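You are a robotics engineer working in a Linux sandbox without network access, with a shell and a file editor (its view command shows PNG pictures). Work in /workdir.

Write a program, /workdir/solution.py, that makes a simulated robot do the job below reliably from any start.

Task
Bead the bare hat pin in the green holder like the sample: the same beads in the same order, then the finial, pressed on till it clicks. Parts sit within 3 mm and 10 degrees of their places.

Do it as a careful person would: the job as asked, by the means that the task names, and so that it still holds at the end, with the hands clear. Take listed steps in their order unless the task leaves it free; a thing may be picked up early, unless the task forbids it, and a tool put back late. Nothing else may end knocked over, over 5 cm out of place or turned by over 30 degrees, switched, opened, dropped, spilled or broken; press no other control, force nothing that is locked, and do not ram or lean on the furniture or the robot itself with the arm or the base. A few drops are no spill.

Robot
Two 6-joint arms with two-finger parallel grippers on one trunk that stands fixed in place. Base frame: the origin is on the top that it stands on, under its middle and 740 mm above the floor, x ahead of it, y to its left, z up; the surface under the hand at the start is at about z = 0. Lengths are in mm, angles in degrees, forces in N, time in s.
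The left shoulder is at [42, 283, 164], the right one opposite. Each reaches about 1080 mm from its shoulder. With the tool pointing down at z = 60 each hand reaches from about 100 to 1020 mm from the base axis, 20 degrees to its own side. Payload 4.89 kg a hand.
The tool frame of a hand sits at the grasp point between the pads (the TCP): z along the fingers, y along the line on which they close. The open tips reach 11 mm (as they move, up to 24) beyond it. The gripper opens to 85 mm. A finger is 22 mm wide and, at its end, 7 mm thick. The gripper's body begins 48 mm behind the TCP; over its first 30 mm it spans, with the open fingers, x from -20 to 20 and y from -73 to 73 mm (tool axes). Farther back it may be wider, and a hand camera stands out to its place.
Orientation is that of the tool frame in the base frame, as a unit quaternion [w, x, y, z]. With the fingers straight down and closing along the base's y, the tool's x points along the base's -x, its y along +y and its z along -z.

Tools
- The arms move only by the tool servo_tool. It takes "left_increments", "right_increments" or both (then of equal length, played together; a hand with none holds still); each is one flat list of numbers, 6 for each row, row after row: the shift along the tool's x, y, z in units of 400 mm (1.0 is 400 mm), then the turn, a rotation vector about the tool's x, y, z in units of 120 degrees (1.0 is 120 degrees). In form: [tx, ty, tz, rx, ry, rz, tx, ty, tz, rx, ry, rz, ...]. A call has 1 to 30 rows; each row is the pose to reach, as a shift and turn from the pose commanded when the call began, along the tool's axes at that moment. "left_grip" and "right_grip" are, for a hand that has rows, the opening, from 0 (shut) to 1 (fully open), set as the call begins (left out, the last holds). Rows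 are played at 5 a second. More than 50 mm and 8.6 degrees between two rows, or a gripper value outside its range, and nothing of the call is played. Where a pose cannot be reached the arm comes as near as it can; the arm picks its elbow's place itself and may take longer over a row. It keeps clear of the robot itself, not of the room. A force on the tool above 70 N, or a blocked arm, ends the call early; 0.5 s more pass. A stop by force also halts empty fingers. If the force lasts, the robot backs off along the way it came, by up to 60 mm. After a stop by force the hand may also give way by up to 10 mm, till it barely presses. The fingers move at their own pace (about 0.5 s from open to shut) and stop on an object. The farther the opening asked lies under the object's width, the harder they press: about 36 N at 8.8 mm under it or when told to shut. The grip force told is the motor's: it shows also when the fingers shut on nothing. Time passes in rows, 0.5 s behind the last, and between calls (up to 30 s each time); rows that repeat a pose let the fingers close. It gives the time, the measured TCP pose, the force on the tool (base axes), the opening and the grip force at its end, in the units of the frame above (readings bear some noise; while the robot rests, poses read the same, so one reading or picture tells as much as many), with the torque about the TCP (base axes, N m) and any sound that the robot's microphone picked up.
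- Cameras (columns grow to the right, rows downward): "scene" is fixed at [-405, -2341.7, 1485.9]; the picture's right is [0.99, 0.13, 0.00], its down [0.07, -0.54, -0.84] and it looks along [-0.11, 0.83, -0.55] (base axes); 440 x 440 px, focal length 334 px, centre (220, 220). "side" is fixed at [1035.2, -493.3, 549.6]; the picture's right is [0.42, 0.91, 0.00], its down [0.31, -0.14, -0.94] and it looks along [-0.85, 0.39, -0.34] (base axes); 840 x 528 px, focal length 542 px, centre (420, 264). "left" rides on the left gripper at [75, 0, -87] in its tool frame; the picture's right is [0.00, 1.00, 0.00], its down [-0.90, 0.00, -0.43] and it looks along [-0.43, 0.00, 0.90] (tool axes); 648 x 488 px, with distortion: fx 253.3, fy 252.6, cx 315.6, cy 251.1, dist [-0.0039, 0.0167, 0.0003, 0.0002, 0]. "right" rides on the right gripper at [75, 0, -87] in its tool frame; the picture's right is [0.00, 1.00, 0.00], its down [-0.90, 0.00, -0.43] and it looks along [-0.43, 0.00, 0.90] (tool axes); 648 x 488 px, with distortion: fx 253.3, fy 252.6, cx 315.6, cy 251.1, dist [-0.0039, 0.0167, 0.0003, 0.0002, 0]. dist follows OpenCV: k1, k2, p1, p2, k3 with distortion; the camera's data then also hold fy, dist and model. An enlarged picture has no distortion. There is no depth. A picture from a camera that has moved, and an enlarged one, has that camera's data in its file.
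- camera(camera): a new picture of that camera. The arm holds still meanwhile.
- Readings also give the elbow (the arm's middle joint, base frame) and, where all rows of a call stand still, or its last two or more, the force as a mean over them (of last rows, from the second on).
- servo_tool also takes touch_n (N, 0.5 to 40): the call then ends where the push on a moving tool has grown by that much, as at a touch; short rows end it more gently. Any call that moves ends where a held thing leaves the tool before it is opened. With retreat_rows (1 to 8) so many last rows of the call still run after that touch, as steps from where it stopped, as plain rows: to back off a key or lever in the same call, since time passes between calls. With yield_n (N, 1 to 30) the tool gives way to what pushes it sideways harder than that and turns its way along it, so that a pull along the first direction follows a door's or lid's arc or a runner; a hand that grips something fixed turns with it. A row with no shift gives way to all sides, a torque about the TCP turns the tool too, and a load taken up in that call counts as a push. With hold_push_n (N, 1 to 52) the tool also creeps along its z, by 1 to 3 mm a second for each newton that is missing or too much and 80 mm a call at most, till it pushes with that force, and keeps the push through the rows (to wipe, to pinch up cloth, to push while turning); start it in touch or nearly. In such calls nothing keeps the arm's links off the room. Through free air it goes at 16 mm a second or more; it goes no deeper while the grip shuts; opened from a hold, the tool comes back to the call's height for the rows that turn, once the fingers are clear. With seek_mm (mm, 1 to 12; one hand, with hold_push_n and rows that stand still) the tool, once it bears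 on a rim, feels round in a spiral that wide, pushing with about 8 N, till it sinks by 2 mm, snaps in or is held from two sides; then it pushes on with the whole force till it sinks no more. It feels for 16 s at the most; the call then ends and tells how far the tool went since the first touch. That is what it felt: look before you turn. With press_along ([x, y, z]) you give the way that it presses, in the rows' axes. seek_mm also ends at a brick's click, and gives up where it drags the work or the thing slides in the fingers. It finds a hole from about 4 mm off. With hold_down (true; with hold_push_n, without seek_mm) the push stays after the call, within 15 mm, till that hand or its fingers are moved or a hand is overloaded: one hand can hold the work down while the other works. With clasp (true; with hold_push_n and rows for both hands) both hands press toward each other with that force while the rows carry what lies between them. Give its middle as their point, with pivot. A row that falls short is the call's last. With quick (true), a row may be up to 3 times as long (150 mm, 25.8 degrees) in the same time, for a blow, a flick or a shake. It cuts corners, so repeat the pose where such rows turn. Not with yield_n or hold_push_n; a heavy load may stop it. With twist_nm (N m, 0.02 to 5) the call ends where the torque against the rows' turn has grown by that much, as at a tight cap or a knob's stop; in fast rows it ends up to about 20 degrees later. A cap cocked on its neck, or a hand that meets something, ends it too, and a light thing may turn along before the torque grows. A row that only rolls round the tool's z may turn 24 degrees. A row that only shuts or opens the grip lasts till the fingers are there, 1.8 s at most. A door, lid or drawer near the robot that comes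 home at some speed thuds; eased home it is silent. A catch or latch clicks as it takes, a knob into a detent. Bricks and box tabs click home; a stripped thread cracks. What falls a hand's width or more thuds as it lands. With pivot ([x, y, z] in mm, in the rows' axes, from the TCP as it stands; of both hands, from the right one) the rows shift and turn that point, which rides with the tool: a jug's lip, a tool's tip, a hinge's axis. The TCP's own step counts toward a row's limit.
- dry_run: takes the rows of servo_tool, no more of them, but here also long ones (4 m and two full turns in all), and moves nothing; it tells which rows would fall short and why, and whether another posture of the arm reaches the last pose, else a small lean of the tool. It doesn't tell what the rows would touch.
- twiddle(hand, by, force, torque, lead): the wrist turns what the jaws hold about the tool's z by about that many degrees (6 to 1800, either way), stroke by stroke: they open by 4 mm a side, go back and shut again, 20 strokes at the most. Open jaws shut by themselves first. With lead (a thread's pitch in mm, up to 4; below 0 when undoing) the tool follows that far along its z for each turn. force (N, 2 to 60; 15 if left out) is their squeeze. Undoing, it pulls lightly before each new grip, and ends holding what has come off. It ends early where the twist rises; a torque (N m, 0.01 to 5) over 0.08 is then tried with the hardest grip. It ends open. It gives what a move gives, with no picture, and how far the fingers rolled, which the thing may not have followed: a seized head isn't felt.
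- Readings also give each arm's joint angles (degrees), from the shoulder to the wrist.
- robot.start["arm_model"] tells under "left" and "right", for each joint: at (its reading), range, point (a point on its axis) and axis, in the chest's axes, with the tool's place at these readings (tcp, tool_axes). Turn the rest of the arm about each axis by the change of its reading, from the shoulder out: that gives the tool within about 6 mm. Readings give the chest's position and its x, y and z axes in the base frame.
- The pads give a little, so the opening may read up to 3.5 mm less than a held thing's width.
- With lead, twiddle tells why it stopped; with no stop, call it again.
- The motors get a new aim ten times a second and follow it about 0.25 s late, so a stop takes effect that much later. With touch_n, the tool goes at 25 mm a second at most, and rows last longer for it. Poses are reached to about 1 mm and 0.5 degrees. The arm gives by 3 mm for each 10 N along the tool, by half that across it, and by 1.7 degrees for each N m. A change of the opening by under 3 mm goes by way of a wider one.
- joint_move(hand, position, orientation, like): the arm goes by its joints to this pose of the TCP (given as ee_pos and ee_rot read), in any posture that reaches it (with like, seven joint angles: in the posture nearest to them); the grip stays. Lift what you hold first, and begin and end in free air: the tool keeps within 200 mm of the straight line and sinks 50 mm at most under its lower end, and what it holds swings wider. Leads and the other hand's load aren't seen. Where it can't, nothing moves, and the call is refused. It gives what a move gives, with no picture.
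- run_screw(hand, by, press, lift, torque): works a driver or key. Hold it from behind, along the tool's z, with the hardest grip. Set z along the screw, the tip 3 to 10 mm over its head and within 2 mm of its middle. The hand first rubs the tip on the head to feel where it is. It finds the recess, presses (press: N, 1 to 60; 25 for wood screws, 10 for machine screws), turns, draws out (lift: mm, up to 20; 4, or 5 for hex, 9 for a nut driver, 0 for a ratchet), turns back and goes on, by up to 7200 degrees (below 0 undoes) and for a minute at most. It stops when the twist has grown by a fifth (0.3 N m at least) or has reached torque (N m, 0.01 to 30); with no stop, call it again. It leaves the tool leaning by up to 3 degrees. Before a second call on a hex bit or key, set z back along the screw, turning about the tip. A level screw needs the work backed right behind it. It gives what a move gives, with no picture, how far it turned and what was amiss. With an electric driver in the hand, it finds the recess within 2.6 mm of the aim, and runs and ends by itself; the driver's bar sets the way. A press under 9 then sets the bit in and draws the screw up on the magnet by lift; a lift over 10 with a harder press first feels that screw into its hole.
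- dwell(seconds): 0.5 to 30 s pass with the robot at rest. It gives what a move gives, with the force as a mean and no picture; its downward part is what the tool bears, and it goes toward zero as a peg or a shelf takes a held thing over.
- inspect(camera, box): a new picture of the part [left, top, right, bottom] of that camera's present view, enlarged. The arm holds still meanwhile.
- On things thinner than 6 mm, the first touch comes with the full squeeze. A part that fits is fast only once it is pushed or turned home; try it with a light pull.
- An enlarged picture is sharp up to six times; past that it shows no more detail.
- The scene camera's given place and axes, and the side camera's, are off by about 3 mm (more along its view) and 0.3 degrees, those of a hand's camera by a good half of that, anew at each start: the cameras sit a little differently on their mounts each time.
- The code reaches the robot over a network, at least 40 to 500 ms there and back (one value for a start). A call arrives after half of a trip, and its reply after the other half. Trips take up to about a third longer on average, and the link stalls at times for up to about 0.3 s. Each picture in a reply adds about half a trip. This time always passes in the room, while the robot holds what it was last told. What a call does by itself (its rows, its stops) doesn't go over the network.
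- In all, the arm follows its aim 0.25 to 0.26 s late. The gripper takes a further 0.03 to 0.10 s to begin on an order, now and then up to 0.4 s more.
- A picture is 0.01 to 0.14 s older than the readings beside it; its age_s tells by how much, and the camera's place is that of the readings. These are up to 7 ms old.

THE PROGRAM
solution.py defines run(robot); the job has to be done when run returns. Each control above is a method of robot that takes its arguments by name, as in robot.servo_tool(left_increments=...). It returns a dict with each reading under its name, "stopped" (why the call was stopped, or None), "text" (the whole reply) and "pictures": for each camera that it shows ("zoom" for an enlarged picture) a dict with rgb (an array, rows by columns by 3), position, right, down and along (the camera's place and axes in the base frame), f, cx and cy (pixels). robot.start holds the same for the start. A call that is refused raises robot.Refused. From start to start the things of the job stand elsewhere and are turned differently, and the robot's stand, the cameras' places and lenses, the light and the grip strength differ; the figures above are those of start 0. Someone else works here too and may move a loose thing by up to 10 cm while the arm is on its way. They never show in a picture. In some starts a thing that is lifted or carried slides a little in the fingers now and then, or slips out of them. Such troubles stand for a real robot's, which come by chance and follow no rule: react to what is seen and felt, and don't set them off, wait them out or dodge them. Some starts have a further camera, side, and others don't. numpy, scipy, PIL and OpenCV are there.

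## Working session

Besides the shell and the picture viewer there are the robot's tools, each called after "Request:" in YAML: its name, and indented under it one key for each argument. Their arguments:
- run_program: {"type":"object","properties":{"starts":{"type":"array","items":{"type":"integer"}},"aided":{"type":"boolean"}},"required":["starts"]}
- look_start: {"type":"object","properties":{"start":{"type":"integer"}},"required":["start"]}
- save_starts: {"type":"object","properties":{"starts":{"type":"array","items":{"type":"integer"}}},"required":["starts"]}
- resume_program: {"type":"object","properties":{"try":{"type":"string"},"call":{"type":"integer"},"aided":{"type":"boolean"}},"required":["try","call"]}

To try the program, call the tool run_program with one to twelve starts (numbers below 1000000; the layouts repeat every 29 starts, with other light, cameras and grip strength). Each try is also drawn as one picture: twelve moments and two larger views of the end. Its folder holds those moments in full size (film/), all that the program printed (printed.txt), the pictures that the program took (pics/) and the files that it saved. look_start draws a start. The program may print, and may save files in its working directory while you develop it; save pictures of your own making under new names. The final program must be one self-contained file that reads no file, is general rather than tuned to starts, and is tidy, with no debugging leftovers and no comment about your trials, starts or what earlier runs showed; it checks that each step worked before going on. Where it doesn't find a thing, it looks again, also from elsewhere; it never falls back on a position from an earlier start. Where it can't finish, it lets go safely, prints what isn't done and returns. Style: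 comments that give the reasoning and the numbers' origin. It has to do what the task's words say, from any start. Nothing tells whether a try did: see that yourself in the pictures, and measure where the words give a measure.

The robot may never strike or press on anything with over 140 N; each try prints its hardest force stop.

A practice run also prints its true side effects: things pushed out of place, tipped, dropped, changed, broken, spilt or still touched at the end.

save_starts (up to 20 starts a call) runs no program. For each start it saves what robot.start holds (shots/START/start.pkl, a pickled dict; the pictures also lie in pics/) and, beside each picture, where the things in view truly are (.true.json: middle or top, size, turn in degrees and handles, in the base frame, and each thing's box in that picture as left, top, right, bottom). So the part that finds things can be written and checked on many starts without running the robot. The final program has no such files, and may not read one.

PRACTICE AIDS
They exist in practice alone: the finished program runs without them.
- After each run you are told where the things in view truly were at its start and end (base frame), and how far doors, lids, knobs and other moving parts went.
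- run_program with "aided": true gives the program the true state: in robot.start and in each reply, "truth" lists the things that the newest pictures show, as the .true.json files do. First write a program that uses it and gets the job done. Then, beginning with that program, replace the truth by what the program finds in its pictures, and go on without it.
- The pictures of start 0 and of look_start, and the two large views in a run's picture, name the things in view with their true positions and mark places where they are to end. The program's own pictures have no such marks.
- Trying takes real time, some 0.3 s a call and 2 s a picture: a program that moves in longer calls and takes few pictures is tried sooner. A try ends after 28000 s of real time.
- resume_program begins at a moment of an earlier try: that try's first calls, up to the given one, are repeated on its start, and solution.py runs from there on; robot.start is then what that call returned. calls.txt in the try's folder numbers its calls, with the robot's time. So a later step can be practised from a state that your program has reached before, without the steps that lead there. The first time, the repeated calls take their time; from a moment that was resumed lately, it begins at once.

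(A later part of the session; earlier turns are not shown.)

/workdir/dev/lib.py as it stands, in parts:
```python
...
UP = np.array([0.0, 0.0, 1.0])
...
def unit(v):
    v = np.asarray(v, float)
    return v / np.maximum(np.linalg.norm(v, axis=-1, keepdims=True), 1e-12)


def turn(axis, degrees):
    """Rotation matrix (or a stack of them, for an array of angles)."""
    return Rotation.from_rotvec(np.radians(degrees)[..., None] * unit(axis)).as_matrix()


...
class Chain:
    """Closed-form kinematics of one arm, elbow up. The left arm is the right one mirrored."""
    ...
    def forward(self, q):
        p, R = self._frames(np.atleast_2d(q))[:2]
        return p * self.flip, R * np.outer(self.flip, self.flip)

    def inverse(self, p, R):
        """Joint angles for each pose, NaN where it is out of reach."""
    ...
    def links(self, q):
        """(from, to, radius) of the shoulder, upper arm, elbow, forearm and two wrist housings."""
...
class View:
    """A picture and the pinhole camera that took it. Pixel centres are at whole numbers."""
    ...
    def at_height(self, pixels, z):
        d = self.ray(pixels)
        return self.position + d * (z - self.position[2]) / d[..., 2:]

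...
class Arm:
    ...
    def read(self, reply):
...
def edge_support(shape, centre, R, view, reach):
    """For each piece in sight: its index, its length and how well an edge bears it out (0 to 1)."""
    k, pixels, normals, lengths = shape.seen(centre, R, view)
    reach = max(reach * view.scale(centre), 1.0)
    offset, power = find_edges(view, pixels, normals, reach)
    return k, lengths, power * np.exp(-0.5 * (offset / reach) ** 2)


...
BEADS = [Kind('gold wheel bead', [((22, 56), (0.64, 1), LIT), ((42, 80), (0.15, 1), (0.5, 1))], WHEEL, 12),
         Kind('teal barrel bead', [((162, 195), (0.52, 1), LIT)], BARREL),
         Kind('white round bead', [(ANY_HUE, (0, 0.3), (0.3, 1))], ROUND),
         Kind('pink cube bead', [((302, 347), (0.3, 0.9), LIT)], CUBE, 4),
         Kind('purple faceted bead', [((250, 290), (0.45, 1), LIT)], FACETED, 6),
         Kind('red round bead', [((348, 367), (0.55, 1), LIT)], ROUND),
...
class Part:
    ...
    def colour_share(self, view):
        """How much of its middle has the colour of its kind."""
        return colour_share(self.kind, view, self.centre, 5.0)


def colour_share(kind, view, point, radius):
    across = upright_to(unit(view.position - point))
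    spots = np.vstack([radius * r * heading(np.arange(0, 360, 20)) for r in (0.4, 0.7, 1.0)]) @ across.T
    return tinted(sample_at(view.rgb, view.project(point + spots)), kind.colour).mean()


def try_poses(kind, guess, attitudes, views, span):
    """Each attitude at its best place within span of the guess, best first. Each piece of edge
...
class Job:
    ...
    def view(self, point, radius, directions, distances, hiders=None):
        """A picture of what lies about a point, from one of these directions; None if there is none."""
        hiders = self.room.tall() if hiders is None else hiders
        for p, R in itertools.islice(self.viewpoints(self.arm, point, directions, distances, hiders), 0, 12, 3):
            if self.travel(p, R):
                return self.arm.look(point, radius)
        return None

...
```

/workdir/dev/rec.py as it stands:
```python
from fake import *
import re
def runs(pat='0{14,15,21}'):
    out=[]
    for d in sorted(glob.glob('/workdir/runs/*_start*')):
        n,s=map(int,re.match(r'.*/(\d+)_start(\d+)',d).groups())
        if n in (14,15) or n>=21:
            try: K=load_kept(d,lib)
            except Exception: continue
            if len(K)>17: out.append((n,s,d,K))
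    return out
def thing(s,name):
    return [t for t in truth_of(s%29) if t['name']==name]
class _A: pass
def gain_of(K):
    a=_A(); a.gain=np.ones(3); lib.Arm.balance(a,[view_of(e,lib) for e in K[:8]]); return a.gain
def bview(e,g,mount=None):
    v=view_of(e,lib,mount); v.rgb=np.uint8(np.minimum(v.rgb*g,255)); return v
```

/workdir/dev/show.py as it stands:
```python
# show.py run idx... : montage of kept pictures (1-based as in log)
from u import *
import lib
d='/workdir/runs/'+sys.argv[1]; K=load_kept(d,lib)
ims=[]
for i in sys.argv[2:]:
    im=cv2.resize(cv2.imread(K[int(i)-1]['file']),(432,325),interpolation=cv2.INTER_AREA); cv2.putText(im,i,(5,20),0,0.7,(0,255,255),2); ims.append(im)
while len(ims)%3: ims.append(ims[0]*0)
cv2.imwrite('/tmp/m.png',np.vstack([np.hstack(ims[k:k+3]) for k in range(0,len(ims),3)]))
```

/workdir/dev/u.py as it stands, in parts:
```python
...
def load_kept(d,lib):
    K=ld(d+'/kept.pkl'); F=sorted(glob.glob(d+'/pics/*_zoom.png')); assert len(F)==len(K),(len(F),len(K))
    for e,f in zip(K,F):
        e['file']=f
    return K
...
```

View /tmp/m.png

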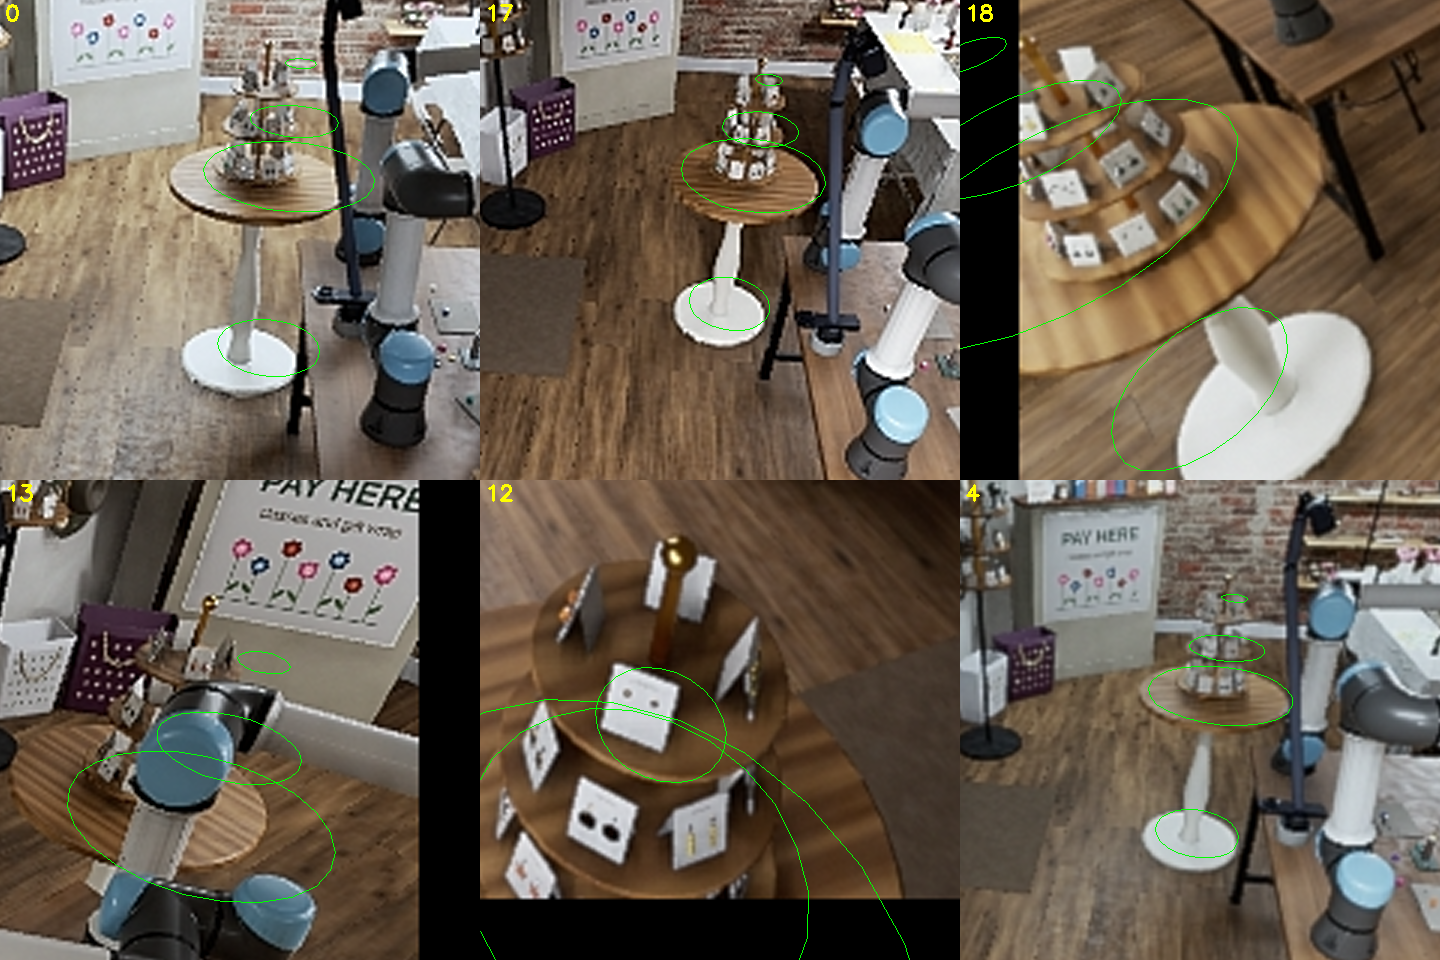

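```bash
cd /workdir/dev; python3 - <<'E'
from rec import *
C={0:(268,190),17:(258,195),18:(60,320),13:(380,150),12:(330,380),4:(270,190)}
def V(s):
    p=ld(f'/workdir/shots/{s}/start.pkl')['pictures']['scene']
    return lib.View(np.array(p['position']),np.stack([p['right'],p['down'],p['along']],1),p['f'],p['cx'],p['cy'],p['rgb'])
def px(s,a): return np.array(C[s])-80+np.array(a)/3
for s,f,k in ((0,(242,358),(268,42)),(17,(240,310),(282,60)),(18,(312,400),(70,45)),(4,(230,358),(268,97))):
    v=V(s); F=v.at_height(px(s,f),-720); 
    zs=np.arange(200,800,5.); d=[np.linalg.norm(v.at_height(px(s,k),z)[:2]-F[:2]) for z in zs]; print(s,F,zs[np.argmin(d)],min(d))
for s,k in ((13,(210,123)),(12,(197,73))): print(s,V(s).at_height(px(s,k),520))
# replay of the blocked move
d='/workdir/runs/023_start126'; K=load_kept(d,lib)
# extents of all left arm postures used in pictures
st=ld('/workdir/shots/10/start.pkl')
for side in ('left','right'):
    ch=lib.Chain(st,side); Q=[]
    for n,s,d,K in runs():
        for e in K:
            if e['side']==side: Q.append(np.r_[ch.inverse(e['p'],e['R'])[0],n,s])
    Q=np.array(Q); Q=Q[~np.isnan(Q).any(1)]; print(side,len(Q),'q range',Q[:,:6].min(0),Q[:,:6].max(0))
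    L=ch.links(Q[:,:6]); el=L[3][0]
    for lo,hi in ((-900,-200),(-200,-100),(-100,0),(0,200),(200,900)):
        k=(el[:,0]>lo)&(el[:,0]<=hi)
        if k.any(): j=np.argmax(np.abs(el[k,1])); print('  elbow x',lo,hi,k.sum(),el[k][j],Q[k][j,6:])
    print('parked',[ (a[0].round(),b[0].round(),r) for a,b,r in ch.links(lib.PARKED)], ch.forward(lib.PARKED)[0])
E
```

```text
0 [-254.78  878.83 -720.  ] 505.0 14.757682685731384
17 [-202.48  919.55 -720.  ] 505.0 1.762075915936165
18 [-354.13  908.26 -720.  ] 480.0 16.494366996634305
4 [-186.58  921.56 -720.  ] 500.0 9.707122638709043
13 [-246.38  884.44  520.  ]
12 [-181.45  942.24  520.  ]
left 502 q range [ -14.44  -62.01   19.08   31.87   28.76 -167.99] [ 89.17  70.54 155.53 195.91 160.   164.91]
  elbow x -900 -200 5 [-253.42  475.85  445.53] [15. 32.]
  elbow x -200 -100 35 [-117.37  747.11  369.32] [15. 32.]
  elbow x -100 0 17 [-79.23 639.   500.62] [ 23. 126.]
  elbow x 0 200 386 [ 28.35 774.42 396.47] [ 23. 131.]
  elbow x 200 900 59 [219.86 438.42 557.49] [ 23. 126.]
parked [(array([ 60., 420., 164.]), array([113., 565., 164.]), 68), (array([106., 546., 164.]), array([106., 546., 589.]), 56), (array([ 60., 420., 589.]), array([113., 565., 589.]), 66), (array([ 60., 420., 589.]), array([-151.,  497.,  910.]), 48), (array([-158.,  478.,  910.]), array([-105.,  623.,  910.]), 48), (array([-87., 616., 910.]), array([-199.,  657.,  910.]), 48)] [[-199.36  656.99  668.08]]
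right 3234 q range [ -87.78  -71.75   29.93   16.7    20.04 -168.98] [119.12  63.41 157.52 251.87 155.84 168.91]
  elbow x -900 -200 31 [-255.75 -584.06  396.39] [ 23. 134.]
  elbow x -200 -100 291 [-134.86 -770.4   304.99] [15. 44.]
  elbow x -100 0 698 [ -14.85 -681.66  490.53] [ 22. 113.]
  elbow x 0 200 1892 [  21.51 -821.79  297.2 ] [15. 44.]
  elbow x 200 900 322 [ 247.6  -756.57  343.56] [14.  1.]
parked [(array([  60., -420.,  164.]), array([ 113., -565.,  164.]), 68), (array([ 106., -546.,  164.]), array([ 106., -546.,  589.]), 56), (array([  60., -420.,  589.]), array([ 113., -565.,  589.]), 66), (array([  60., -420.,  589.]), array([-151., -497.,  910.]), 48), (array([-158., -478.,  910.]), array([-105., -623.,  910.]), 48), (array([ -87., -616.,  910.]), array([-199., -657.,  910.]), 48)] [[-199.26 -657.    668.17]]
```

```bash
cd /workdir/dev; ls; grep -c SHORT ../runs/0{14,15,21,22,23}_*/log.txt | grep -v ':0'; cat > ev_ison.py <<'E'
from rec import *
from lib import *
import multiprocessing as mp
def one(a):
    n,s,d,K=a; out=[]
    L=open(d+'/log.txt').read().split('\n')
    last=max([i for i,l in enumerate(L) if '] sample' in l] or [10**9])
    g=gain_of(K) if n<22 else None
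    for i,l in enumerate(L):
        m=re.match(r'\[(\d+) .*on pin ([\d.]+) \[(.*)\]',l)
        if not m or i<last: continue
        e=K[int(m[1])-1]; v=bview(e,e['gain'] if g is None else g)
        sc=np.array(m[3].split(),float); z=float(m[2])
        out.append((n,s,int(m[1]),z,sc,v))
    return out
R=[x for a in runs() if a[0]>=21 for x in one(a)]
pickle.dump(R,open('/tmp/ison.pkl','wb'))
for z0 in (89,99,119,137,153,167):
    print(z0,sorted([(round(x[4].max(),2),x[1]) for x in R if abs(x[3]-z0)<3])[:14])
E
python3 ev_ison.py | sed 's/np.float64//g'
```

```text
base.py
cal.pkl
cal_old.py
chk.sh
e1.py
e2.py
e3.py
e4.py
e5.py
e6.py
ed.py
ends.py
ev_cal.py
ev_card.py
ev_card2.py
ev_card3.py
ev_col.py
ev_hold.py
ev_lean.py
ev_moved.py
ev_near.py
ev_room.py
ev_sample.py
ev_spot.py
ev_tip.py
ev_wb.py
fake.py
lib.py
mkexp.py
p00_dbg.py
p0_head.py
p1_arm.py
p2_vision.py
p3_parts.py
p4_room.py
p5_grasp.py
p6_job.py
rec.py
show.py
u.py
x_fault.py
x_hold.py
x_pry.py
../runs/023_start116/log.txt:2
89 [((0.31), 126), ((0.35), 131), ((0.36), 129), ((0.37), 66), ((0.5), 117), ((0.67), 110), ((0.69), 123), ((0.72), 114), ((0.74), 67), ((0.75), 78), ((0.75), 122), ((0.76), 70), ((0.76), 75), ((0.76), 98)]
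99 [((0.09), 126), ((0.09), 126), ((0.11), 126), ((0.13), 123), ((0.21), 121), ((0.3), 123), ((0.34), 121), ((0.34), 129), ((0.4), 131), ((0.43), 121), ((0.43), 123), ((0.45), 117), ((0.58), 61), ((0.62), 114)]
119 [((0.0), 116), ((0.0), 117), ((0.0), 117), ((0.0), 118), ((0.0), 129), ((0.05), 129), ((0.08), 129), ((0.11), 118), ((0.11), 120), ((0.12), 116), ((0.13), 118), ((0.13), 131), ((0.14), 120), ((0.14), 131)]
137 [((0.13), 122), ((0.14), 122), ((0.15), 128), ((0.16), 128), ((0.17), 134), ((0.18), 122), ((0.24), 134), ((0.28), 76), ((0.29), 128), ((0.31), 134), ((0.32), 117), ((0.67), 70), ((0.7), 118), ((0.71), 98)]
153 [((0.11), 118), ((0.16), 118), ((0.18), 123), ((0.21), 123), ((0.22), 118), ((0.32), 113), ((0.32), 123), ((0.41), 117), ((0.62), 78), ((0.66), 103), ((0.67), 118), ((0.68), 67), ((0.68), 76), ((0.68), 101)]
167 [((0.0), 116), ((0.0), 116), ((0.0), 116), ((0.0), 121), ((0.0), 121), ((0.0), 121), ((0.0), 128), ((0.0), 134), ((0.0), 134), ((0.0), 134), ((0.14), 128), ((0.36), 128), ((0.46), 117), ((0.62), 95)]
```

```bash
cd /workdir/dev; python3 - <<'E'
from rec import *
R=ld('/tmp/ison.pkl')
sel=[x for x in R if (x[1] in (66,76,113,61) and x[4].max()<0.6) or (x[1] in (117,126,129,131) and x[3]<92) or (x[1] in (121,123,128,134) and 0.28<x[4].max()<0.5)]
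ims=[]
for n,s,i,z,sc,v in sel:
    im=cv2.resize(bgr(v),(324,244),interpolation=cv2.INTER_AREA); cv2.putText(im,f'{s} #{i} z{z:.0f} k{sc.argmax()} {sc.max():.2f}',(5,20),0,0.6,(0,255,255),2); ims.append(im)
while len(ims)%4: ims.append(ims[0]*0)
cv2.imwrite('/tmp/m.png',np.vstack([np.hstack(ims[k:k+4]) for k in range(0,len(ims),4)]))
E
```

```text
(no output)
```

View /tmp/m.png

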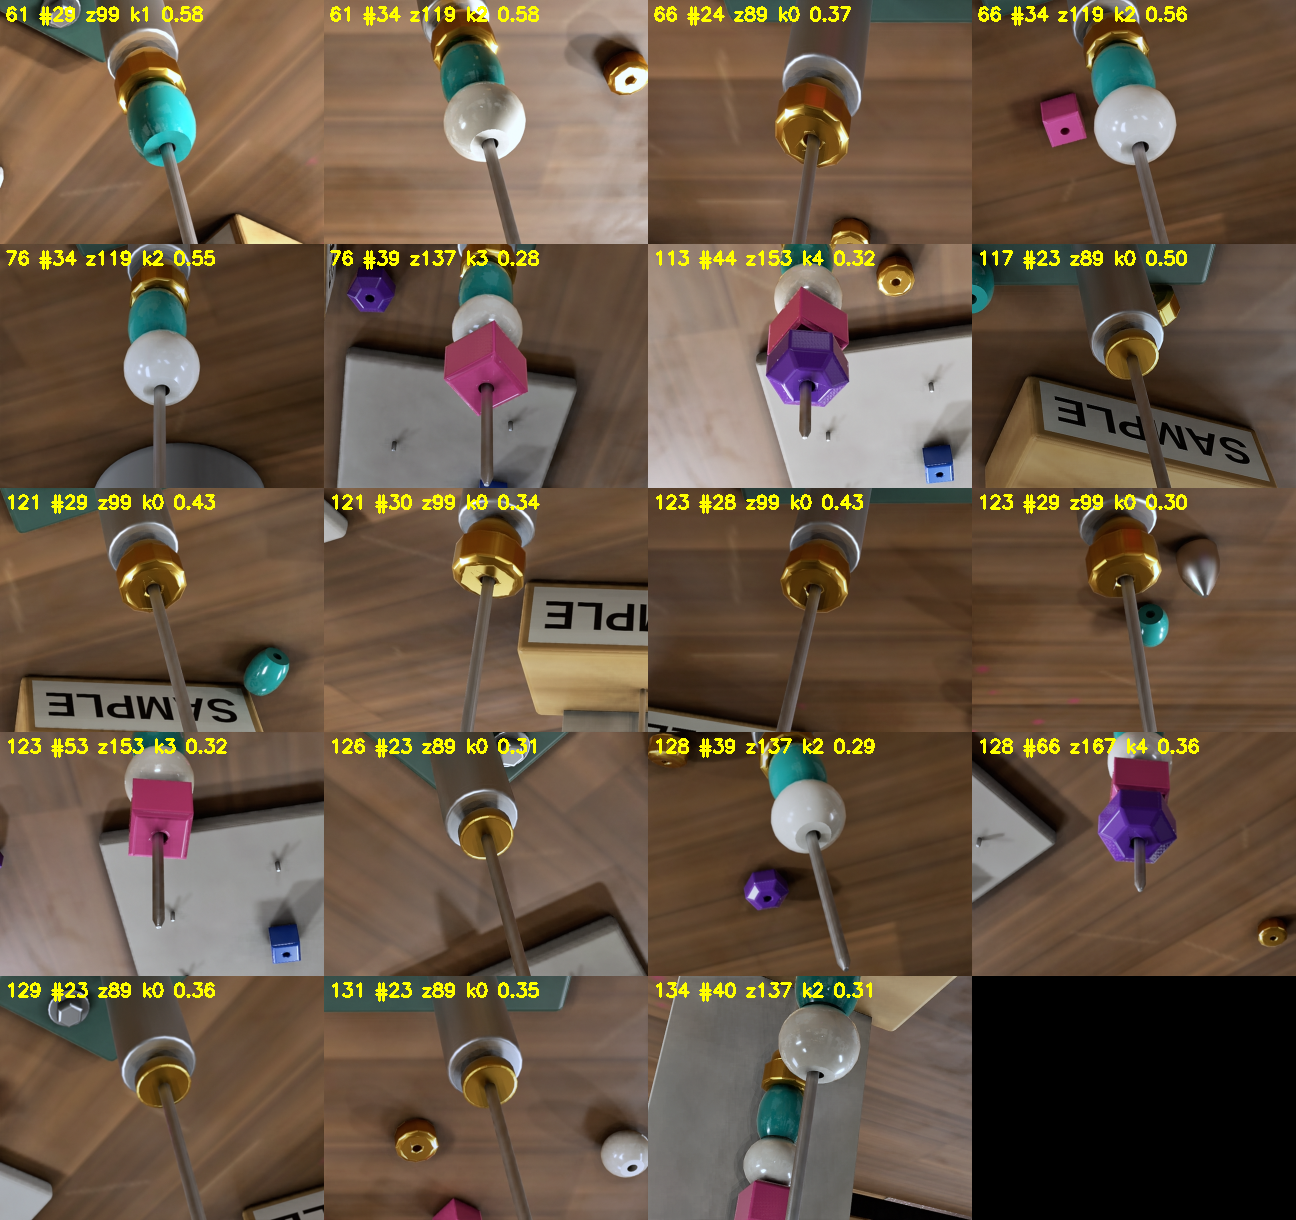

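```bash
cd /workdir/dev; cat > ev_ison2.py <<'E'
from rec import *
from lib import *
EXP={89:0,99:1,119:2,137:3,153:4,167:0}
def items():
    out=[]
    for n,s,d,K in runs():
        if n<21: continue
        L=open(d+'/log.txt').read().split('\n')
        last=max([i for i,l in enumerate(L) if '] sample' in l] or [10**9])
        g=gain_of(K) if n<22 else None
        lowered=False; bad=False; tips={}
        for i,l in enumerate(L):
            if 'lowered True' in l: lowered=True
            if '] grasp' in l: lowered=False
            m=re.match(r'\[(\d+) .*on pin ([\d.]+) \[(.*)\]',l)
            if not m or i<last or bad: continue
            e=K[int(m[1])-1]; v=bview(e,e['gain'] if g is None else g); z=float(m[2])
            k=EXP[min(EXP,key=lambda a:abs(a-z))]
            # the view is aimed at the centre: recover the base from the picture's middle
            c=v.at_height(np.array([323.5,243.5]),z+BEADS[k].height/2)
            out.append(dict(s=s,i=int(m[1]),k=k,base=np.r_[c[:2],z],v=v,true=lowered))
            if not lowered and z<92: bad=True
    return out
if __name__=='__main__':
    I=items(); pickle.dump(I,open('/tmp/ison2.pkl','wb')); print(len(I),sum(x['true'] for x in I))
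E
python3 ev_ison2.py; cat > /tmp/t.py <<'E'
from rec import *
from lib import *
I=ld('/tmp/ison2.pkl')
def score(kind,base,view):
    toward=unit((view.position-base)*[1,1,0]); centre=base+kind.height/2*UP
    flank=[centre+0.47*kind.width*toward+z*kind.height*UP for z in(-0.15,0.15)]
    colour=np.mean([colour_share(kind,view,p,2.5) for p in flank])
    spins=turn(UP,np.arange(0,360/(kind.flats or 360),7.5))
    part=try_poses(kind,centre,spins,[view],2.5)[0]
    k,lengths,sup=edge_support(kind.shape,part.centre,part.R,view,0.6)
    up=kind.shape.point[k,2]>0; rim=kind.shape.rim[k]
    return colour,lengths@sup/lengths.sum(),lengths[up]@sup[up]/lengths[up].sum(),sup[rim].mean(),part.colour_share(view),colour_share(kind,view,part.centre+0.3*kind.height*UP,5.0)
P=[];N=[];H=[]
for x in I:
    kind=BEADS[x['k']]; r=np.r_[x['s'],x['i'],x['k'],score(kind,x['base'],x['v'])]
    (P if x['true'] else N).append(r)
    if x['true'] and len(P)%3==0: H.append(np.r_[x['s'],x['i'],x['k'],score(kind,x['base']+kind.height*UP,x['v'])])
P,N,H=map(np.array,(P,N,H))
for k in range(5): print(k,'pos min',P[P[:,2]==k,3:].min(0),'5%',np.percentile(P[P[:,2]==k,3:],5,0),'med',np.median(P[P[:,2]==k,3:],0)); 
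print(P[np.argsort(P[:,4])[:8]]); print('neg'); print(N[np.argsort(-N[:,4])[:12]]); print('hard'); print(H[np.argsort(-H[:,4])[:8]])
E
PYTHONPATH=. OMP_NUM_THREADS=1 python3 /tmp/t.py
```

```text
237 191Traceback (most recent call last):
  File "/tmp/t.py", line 1, in <module>
    from rec import *
  File "/workdir/dev/rec.py", line 1, in <module>
    from fake import *
  File "/workdir/dev/fake.py", line 1, in <module>
    from u import *
  File "/workdir/dev/u.py", line 1, in <module>
    import pickle,numpy as np,cv2,sys,glob,json
ModuleNotFoundError: No module named 'cv2'
```

```bash
cd /workdir/dev; cp /tmp/t.py ev_ison3.py; OMP_NUM_THREADS=1 python3 ev_ison3.py
```

```text
0 pos min [0.   0.5  0.49 0.47 0.   0.  ] 5% [0.83 0.75 0.75 0.74 0.82 0.78] med [0.94 0.81 0.81 0.78 0.89 0.8 ]
1 pos min [0.   0.65 0.67 0.63 0.   0.  ] 5% [0.69 0.75 0.76 0.71 0.89 0.66] med [0.84 0.84 0.81 0.76 0.98 0.87]
2 pos min [0.04 0.51 0.44 0.64 0.   0.04] 5% [0.68 0.68 0.61 0.69 0.96 0.89] med [0.77 0.74 0.68 0.78 0.98 0.94]
3 pos min [0.   0.33 0.25 0.66 0.   0.  ] 5% [0.96 0.72 0.67 0.71 0.9  0.77] med [1.   0.79 0.75 0.77 0.98 0.98]
4 pos min [0.   0.28 0.28 0.59 0.   0.  ] 5% [0.55 0.72 0.69 0.72 0.82 0.8 ] med [0.92 0.8  0.76 0.78 0.94 0.85]
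[[ 75.    48.     4.     0.     0.28   0.28   0.59   0.     0.  ]
 [ 75.    40.     3.     0.     0.33   0.25   0.81   0.     0.  ]
 [ 75.    53.     0.     0.     0.5    0.49   0.47   0.     0.  ]
 [ 75.    34.     2.     0.04   0.51   0.44   0.64   0.     0.04]
 [ 75.    29.     1.     0.     0.65   0.78   0.76   0.     0.  ]
 [114.    24.     0.     1.     0.66   0.65   0.69   0.94   0.87]
 [116.    52.     2.     0.82   0.68   0.63   0.72   0.96   0.93]
 [ 70.    34.     2.     0.69   0.68   0.62   0.7    0.96   0.93]]
neg
[[117.    23.     0.     0.97   0.54   0.49   0.43   0.81   0.69]
 [116.    68.     0.     0.     0.47   0.4    0.44   0.     0.06]
 [123.    29.     1.     0.     0.47   0.39   0.44   0.09   0.3 ]
 [134.    57.     0.     0.     0.46   0.44   0.5    0.     0.  ]
 [121.    59.     0.     0.     0.43   0.42   0.56   0.     0.  ]
 [121.    30.     1.     0.     0.43   0.23   0.21   0.     0.  ]
 [123.    55.     4.     0.     0.42   0.38   0.43   0.     0.  ]
 [116.    67.     0.     0.     0.41   0.34   0.31   0.     0.  ]
 [131.    23.     0.     0.96   0.41   0.33   0.43   0.7    0.56]
 [121.    58.     0.     0.     0.41   0.36   0.46   0.     0.  ]
 [134.    59.     0.     0.     0.4    0.26   0.36   0.     0.  ]
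 [134.    40.     3.     0.     0.39   0.35   0.26   0.     0.  ]]
hard
[[ 61.    62.     0.     0.89   0.52   0.42   0.66   0.61   0.41]
 [112.    50.     0.     0.84   0.52   0.41   0.59   0.63   0.41]
 [ 67.    73.     0.     0.88   0.51   0.39   0.68   0.61   0.41]
 [ 75.    53.     0.     0.     0.51   0.48   0.53   0.     0.  ]
 [134.    24.     0.     0.98   0.5    0.43   0.55   0.72   0.48]
 [128.    25.     0.     0.94   0.49   0.41   0.4    0.43   0.35]
 [107.    49.     0.     0.93   0.48   0.43   0.52   0.65   0.46]
 [122.    24.     0.     0.95   0.47   0.44   0.47   0.74   0.57]]
```

View /tmp/m2.png

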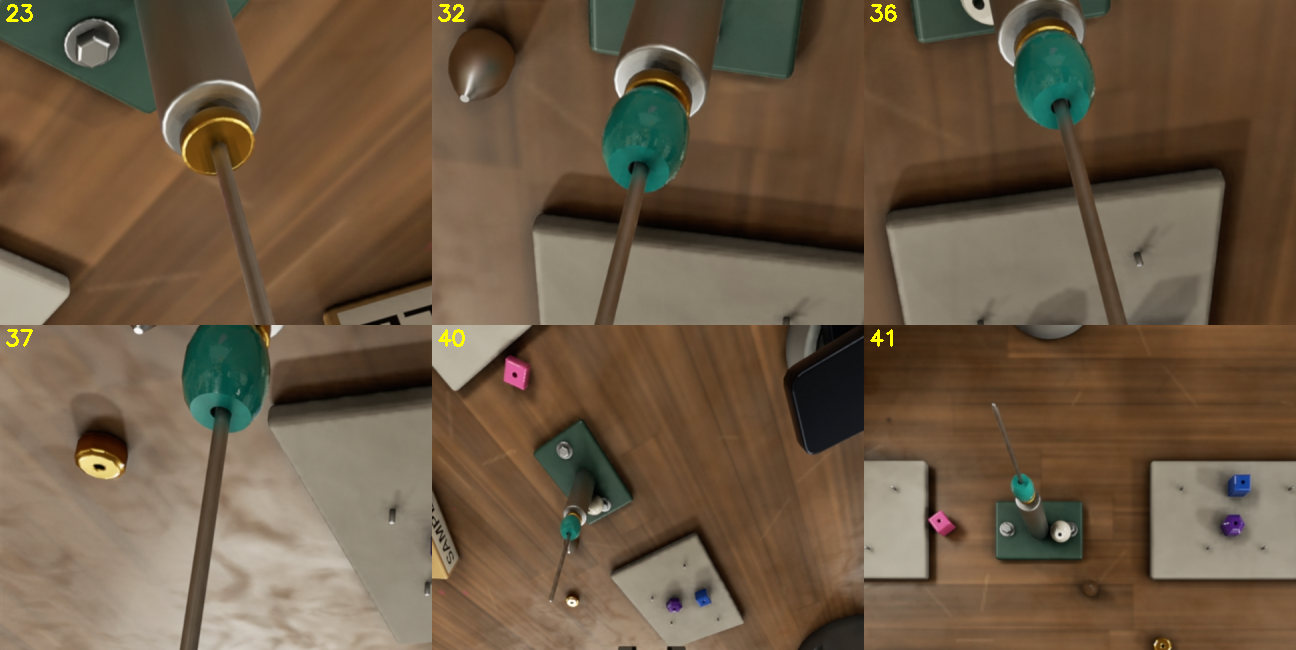

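```bash
cd /workdir; grep -v 'play\|on.pin\|..tip' runs/023_start129/log.txt | sed -n '1,200p' | grep -n 'slab\|measure white\|card' | head -20 | cut -c1-160; grep -v 'play\|on.pin\|..tip' runs/023_start120/log.txt | sed -n '/FAULT drop on the way/,/finial/p' | cut -c1-210 | grep -v 'spot' | head -50; echo; grep -v 'play\|on.pin\|..tip' runs/023_start123/log.txt | sed -n '/FAULT drop on the way/,/grasp/p' | cut -c1-170 | grep  'purple\|grasp' | head -50
```

```text
2:[8 8s]    slab (90, 60, 8) [251.27  -9.     4.  ] 92 0.42
3:[8 15s]    slab (110, 60, 40) [440.95 -64.36  20.  ] 56 0.37
4:[8 15s]    slab (110, 60, 40) [ 250.11 -466.     20.  ] 177 0.35
5:[9 17s]    card [440.83 -63.72  20.  ] 235 [0.71 0.92]
6:[9 22s]    slab (170, 120, 10) [ 240.42 -208.72    5.  ] 90 0.73
7:[9 22s]    slab (170, 120, 10) [240.56 190.22   5.  ] 90 0.68
9:[17 28s]    card [439.97 -65.76  20.  ] 235 [0.73 0.91]
43:[33 65s]    measure white round bead 1 [156.11  75.55   9.02] 1 [0.78 0.82 0.96]
44:[34 66s]    measure white round bead 2 [156.02  75.45   9.15] 0 [0.8  0.84 0.96]
58:[42 77s]    measure white round bead 1 [255.76  13.56  21.29] 34 [0.75 0.64 0.89]
59:[43 78s]    measure white round bead 2 [254.07  12.43  17.96] 36 [0.89 0.83 0.95]
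69:[47 88s]    measure white round bead 1 [254.59  12.87  18.78] 35 [0.86 0.76 0.91]
70:[48 89s]    measure white round bead 2 [254.17  12.51  17.92] 36 [0.88 0.83 0.95]
80:[52 98s]    measure white round bead 1 [254.65  12.74  18.85] 35 [0.86 0.73 0.93]
81:[53 99s]    measure white round bead 2 [254.19  12.39  17.99] 36 [0.72 0.81 0.95]
91:[57 108s]    measure white round bead 1 [254.68  12.72  18.72] 35 [0.86 0.75 0.91]
92:[58 109s]    measure white round bead 2 [254.19  12.41  17.69] 36 [0.87 0.83 0.95]
102:[62 119s]    measure white round bead 1 [254.51  12.47  18.53] 35 [0.86 0.78 0.91]
103:[63 120s]    measure white round bead 2 [254.18  12.28  17.87] 36 [0.88 0.84 0.95]
113:[67 130s]    measure white round bead 1 [254.84  12.88  19.04] 35 [0.85 0.74 0.91]
[32 66s] FAULT drop on the way white round bead [414.3  42.8 242.8]
[32 66s] TROUBLE the white round bead slipped out of the fingers
[36 67s]    measure white round bead 1 [280.09  92.62  17.75] 76 [0.54 0.   0.72]
[37 68s]    measure white round bead 2 [280.35  93.42  16.45] 48 [0.45 0.   0.67]
[38 69s]    measure white round bead 3 [280.25  92.03  15.9 ] 78 [0.43 0.34 0.72]
[42 75s]    measure white round bead 1 [426.18  46.27   9.59] 76 [0.71 0.   1.  ]
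[43 76s]    measure white round bead 2 [426.12  46.11   9.67] 65 [0.85 0.62 1.  ]
[43 77s] grasp right white round bead 0.38 z [ 0. -0. -1.] y [-0.89  0.45 -0.  ] at [ 0.    0.   16.38] 30.1
[44 77s]    confirm [-0.09 -0.1   0.  ] [0.69 0.37] 1.0
[44 77s]    gripped 20.0 [ 0.17 -0.71  0.25] [-0.2  1.  -0.5]
[45 79s]    lowered False [0.35 0.26 1.32] of 66.5 [0.3 0.3 0.2] 19.0
[46 80s]    lowered False [-0.37  0.32  0.89] of 66.5 [ 0.1 -0.3  1.3] 19.0
[47 82s]    lowered False [ 0.25 -0.1   0.23] of 66.5 [-0.3  1.   1.2] 19.0
[48 83s]    lowered False [ 0.05 -0.32  0.05] of 66.5 [0.4 1.2 0.8] 19.0
[49 85s]    lowered False [-0.26  0.22  0.64] of 66.5 [0.  0.6 1.1] 19.0
[50 86s]    lowered False [ 0.59 -0.21  0.09] of 66.5 [ 0.2 -0.3  1.1] 19.0
[51 87s]    lowered False [ 1.15 -0.3  -0.08] of 66.5 [ 0.6  0.6 -0.1] 19.0
[52 89s]    lowered False [0.03 0.12 0.02] of 66.5 [ 1.2 -0.3 -0.1] 19.0
[53 90s]    lowered False [ 0.8  -0.54  0.25] of 66.5 [-1.1 -0.6  0. ] 19.0
[53 90s] TROUBLE the white round bead did not go onto the pin
[53 90s]    put down [420.    20.    10.36] [-0.1  -0.27 -1.91]
[54 91s]    measure white round bead 1 [420.2   19.56  10.47] 76 [0.91 0.86 1.  ]
[55 92s]    measure white round bead 2 [420.71  19.59   9.66] 75 [0.92 0.87 1.  ]
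[55 93s] grasp right white round bead 0.37 z [ 0. -0. -1.] y [-0.05  1.   -0.  ] at [ 0.    0.   16.38] 30.1
[56 93s]    confirm [-0.06 -0.13  0.  ] [0.93 0.9 ] 1.0
[56 93s]    gripped 20.1 [-0.35 -0.26 -0.24] [ 0.2  0.5 -0.4]
[57 94s]    lowered True [  0.79  -0.41 -66.29] of 66.5 [ 0.6 -0.2  0.1] 20.1
[59 96s]    measure pink cube bead 1 [ 253.87 -175.45    8.06] 1 [0.88 0.83 0.93]
[60 99s]    measure pink cube bead 2 [ 254.02 -175.56    7.68] 0 [0.82 0.85 0.94]
[60 100s] grasp right pink cube bead 0.36 z [ 0.  0. -1.] y [0.72 0.69 0.  ] at [ 0.    0.   18.52] 26.0
[61 100s]    confirm [-0.1   0.03  0.  ] [0.87 0.91] 0.96
[61 100s]    gripped 16.0 [ 0.18 -0.87  1.1 ] [-0.1  0.3  0.7]
[62 101s]    lowered True [  0.2   0.2 -48.6] of 48.5 [ 0.4 -0.9 -1. ] 16.0
[64 103s]    measure purple faceted bead 1 [271.73 -65.3    7.68] 0 [0.85 0.84 0.98]
[65 105s]    measure purple faceted bead 2 [272.11 -65.86   6.96] 1 [0.84 0.86 0.95]
[65 107s] grasp right purple faceted bead 0.27 z [ 0.  0. -1.] y [ 0.91 -0.42  0.  ] at [ 0.    0.   18.42] 29.1
[66 107s]    confirm [0.12 0.01 0.  ] [0.82 0.91] 0.81
[66 107s]    gripped 19.3 [-0.34 -0.05  0.02] [0.2 0.5 0.6]
[67 109s]    lowered True [  0.01  -0.47 -31.88] of 32.5 [ 0.1  0.3 -0.1] 19.3
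[69 111s]    measure gold wheel bead 1 [ 312.48 -257.15   20.93] 76 [0.38 0.06 0.94]
[70 112s]    measure gold wheel bead 2 [ 309.8  -257.84   16.65] 89 [0.37 0.12 0.71]
[82 126s]    measure gold wheel bead 1 [458.91 -57.19   5.02] 1 [0.78 0.81 0.94]
[83 127s]    measure gold wheel bead 2 [458.77 -57.44   4.49] 1 [0.75 0.89 0.95]
[83 129s] grasp right gold wheel bead 1.12 z [ 0.  0. -1.] y [-0.87  0.49  0.  ] at [ 0.    0.   21.38] 27.4
[84 129s]    confirm [0.13 0.05 0.  ] [0.81 0.89] 0.98
[84 129s]    gripped 18.1 [ 0.2   0.59 -0.87] [ 1.1  0.2 -1.1]
[85 131s]    lowered True [  0.1   -0.82 -17.8 ] of 18.5 [0.5 0.2 0.6] 18.1
[87 132s]    measure finial 1 [279.86  93.46  22.74] 1 [0.87 0.   1.  ]

[52 86s] FAULT drop on the way purple faceted bead [390.7  64.6 239.5]
[52 86s] TROUBLE the purple faceted bead slipped out of the fingers
[58 91s]    spot purple faceted bead [(0.71, [462.0, 108.0, 7.0])]
[59 93s]    measure purple faceted bead 1 [461.88 108.24   8.13] 1 [0.86 0.85 0.93]
[60 95s]    measure purple faceted bead 2 [462.03 107.56   7.06] 0 [0.84 0.85 0.93]
[60 95s] grasp right purple faceted bead 0.26 z [ 0.  0. -1.] y [-0.98 -0.21  0.  ] at [ 0.    0.   18.42] 29.1
```

```bash
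cd /workdir; grep 'in hand' runs/023_start120/log.txt | sed -n '3,13p' | cut -c1-200; grep -v 'play\|on.pin\|..tip' runs/023_start123/log.txt | sed -n '/FAULT drop on the way/,$p' | cut -c1-170 | grep  -v 'spot [^fg]' | sed -n '8,70p'; cd dev; python3 show.py 023_start120 42 43 45 46 53 57
```

```text
[45 79s]    in hand [ 1.18 -0.07 -0.26] free [ 1.21 -0.08 -0.27] tilt 3.2 edges 0.59 tip [0.18 0.33 0.  ] 0.9 lowest 129.5
[46 80s]    in hand [ 0.1  -0.01 -0.1 ] free [ 0.67 -0.02 -0.9 ] tilt 0.6 edges 0.59 tip [0.4  0.03 0.  ] 0.9 lowest 129.5
[47 82s]    in hand [ 0.11 -0.02 -0.11] free [ 0.73 -0.03 -1.  ] tilt 1.9 edges 0.6 tip [0.3  0.16 0.  ] 0.86 lowest 129.5
[48 83s]    in hand [ 0.23  0.01 -0.1 ] free [ 0.48  0.02 -0.45] tilt 3.0 edges 0.59 tip [0.16 0.44 0.  ] 0.89 lowest 129.5
[49 85s]    in hand [-0.05  0.02 -0.08] free [ 0.62  0.04 -1.05] tilt 1.3 edges 0.62 tip [0.33 0.32 0.  ] 0.87 lowest 129.5
[50 86s]    in hand [ 0.15  0.01 -0.16] free [ 0.84  0.02 -1.13] tilt 0.2 edges 0.61 tip [ 0.06 -0.03  0.  ] 0.92 lowest 129.5
[51 87s]    in hand [ 0.07 -0.01 -0.14] free [ 0.81 -0.   -1.19] tilt 1.0 edges 0.62 tip [ 0.31  0.4  -0.  ] 0.92 lowest 129.5
[52 89s]    in hand [ 0.15  0.04 -0.12] free [ 0.61  0.06 -0.78] tilt 0.7 edges 0.6 tip [0.16 0.43 0.  ] 0.92 lowest 129.5
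[53 90s]    in hand [ 0.02 -0.02 -0.1 ] free [ 0.57 -0.03 -0.89] tilt 1.8 edges 0.62 tip [0.21 0.45 0.  ] 0.92 lowest 129.5
[57 94s]    in hand [ 0.59 -0.07 -0.08] free [ 0.86 -0.09 -0.45] tilt 0.1 edges 0.84 tip [-0.03  0.59  0.  ] 0.95 lowest 129.5
[62 101s]    in hand [ 0.03 -0.16  0.4 ] free [-0.66 -0.21  1.4 ] tilt 1.7 edges 0.83 tip [0.29 0.42 0.  ] 0.92 lowest 146.5
[61 95s]    gripped 19.1 [ 1.05 -0.43 -0.08] [ 0.6  0.7 -0.8]
[62 97s]    lowered True [  0.23   0.56 -31.8 ] of 32.5 [-1.1 -0.1 -0.7] 19.1
[64 99s]    measure gold wheel bead 1 [ 426.76 -163.83    8.06] 47 [0.65 0.   0.94]
[65 100s]    measure gold wheel bead 2 [ 426.58 -164.17    8.55] 48 [0.67 0.82 0.64]
[65 101s] grasp right gold wheel bead 2.68 z [ 0. -0. -1.] y [ 0.88 -0.48  0.  ] at [-7.5  -0.   19.48] 27.4
[66 101s]    confirm [-0.15 -0.26  0.  ] [0.72 0.83] 0.3
[66 101s]    gripped 18.0 [ 0.88 -0.16 -0.13] [-0.2  0.  -0.3]
[68 104s]    lowered True [ -0.85  -0.7  -18.57] of 18.5 [-0.9  0.  -0.2] 18.0
[70 105s]    measure finial 1 [ 421.44 -170.44   18.52] 58 [0.29 0.   1.  ]
[71 106s]    measure finial 1 [462.37  56.53  10.8 ] 122 [0.36 0.36 1.  ]
[74 109s]    spot gold wheel bead [(0.74, [353.0, -227.0, 21.0]), (0.22, [362.0, -65.0, 7.0]), (0.21, [409.0, -447.0, 7.0])]
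[74 118s]    spot finial [(0.32, [359.0, -25.0, 22.0]), (0.31, [377.0, -41.0, 11.0]), (0.2, [325.0, -23.0, 10.0])]
[75 120s]    measure finial 1 [354.02 -17.85  28.27] 73 [0.36 0.   1.  ]
[76 123s]    measure finial 1 [370.26 -44.41   8.7 ] 76 [0.44 0.   1.  ]
[77 124s]    measure finial 2 [370.23 -44.96   9.03] 75 [0.33 0.   1.  ]
[85 129s]    spot gold wheel bead [(0.74, [352.0, -227.0, 20.0]), (0.29, [473.0, 44.0, 7.0]), (0.24, [273.0, -447.0, 7.0])]
[85 139s]    spot finial [(0.29, [306.0, 171.0, 26.0]), (0.19, [329.0, -48.0, 8.0]), (0.19, [303.0, -468.0, 13.0])]
[86 140s]    measure finial 1 [305.43 176.    25.18] 104 [0.4 0.  1. ]
[87 141s]    measure finial 2 [307.38 176.55  28.07] 106 [0.32 0.   1.  ]
[88 147s]    measure finial 1 [322.66 -29.93  14.09] 46 [0.4 0.  1. ]
[89 148s]    measure finial 2 [329.41 -27.51   9.45] 76 [0.31 0.   1.  ]
[90 159s]    measure finial 1 [365.84 -27.37   9.94] 60 [0.26 0.   1.  ]
[91 162s]    measure finial 1 [333.78 -47.99   8.83] 77 [0.5 0.  1. ]
[92 164s]    measure finial 2 [332.75 -46.61   6.23] 102 [0.44 0.   1.  ]
[93 165s]    measure finial 3 [333.49 -48.41   5.85] 86 [0.35 0.   1.  ]
[109 170s] calibrated [ 0.21 -1.22  0.9  -0.06 -0.06  0.06  0.37 -0.18 -0.11] [0.12 0.06 0.1  0.18 0.08 0.1  0.1  0.1 ]
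[117 174s]    spot gold wheel bead [(0.76, [353.0, -224.0, 23.0]), (0.31, [274.0, -441.0, 10.0]), (0.21, [352.0, -445.0, 7.0])]
[117 184s]    spot finial [(0.23, [301.0, -468.0, 13.0]), (0.19, [480.0, 42.0, 7.0]), (0.18, [383.0, -329.0, 14.0])]
[118 185s]    measure finial 1 [ 304.98 -466.06   15.73] 71 [0.3 0.  1. ]
[119 186s]    measure finial 1 [473.16  42.66   6.55] 107 [0.43 0.   0.48]
[120 187s]    measure finial 2 [471.84  46.91   8.8 ] 121 [0.33 0.26 0.72]
[121 189s]    measure finial 1 [ 405.75 -467.51   11.87] 43 [0.35 0.   1.  ]
[122 190s]    measure finial 1 [ 382.06 -327.03   11.3 ] 78 [0.36 0.   1.  ]
[134 196s]    spot gold wheel bead [(0.73, [353.0, -226.0, 22.0]), (0.24, [277.0, -448.0, 7.0]), (0.24, [476.0, 47.0, 8.0])]
[134 206s]    spot finial [(0.56, [477.0, 58.0, 12.0]), (0.41, [562.0, 177.0, 13.0]), (0.25, [584.0, 152.0, 12.0])]
[135 207s]    measure finial 1 [474.35  60.2   10.86] 91 [0.82 0.   1.  ]
[136 208s]    measure finial 2 [473.78  58.55   7.79] 90 [0.87 0.   1.  ]
[136 208s] grasp right finial 0.85 z [-0.  0. -1.] y [ 0.07 -1.   -0.  ] at [-0.5  -0.   18.53] 27.0
[137 208s]    confirm [-0.62  0.15  0.  ] [0.74 0.  ] 1.0
[137 208s]    gripped 16.4 [ 0.55  0.46 -0.12] [ 0.8 -0.2  0.2]
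[138 209s] FAULT finial let go False
[138 209s]    lowered False [-0.63 -0.24 31.05] of 8.5 [-0.4 -0.3  1. ] 7.3
[138 209s] TROUBLE the finial slipped out of the fingers
[140 210s] END ['gold wheel bead', 'teal barrel bead', 'white round bead', 'pink cube bead', 'purple faceted bead', 'gold wheel bead', 'finial']
```

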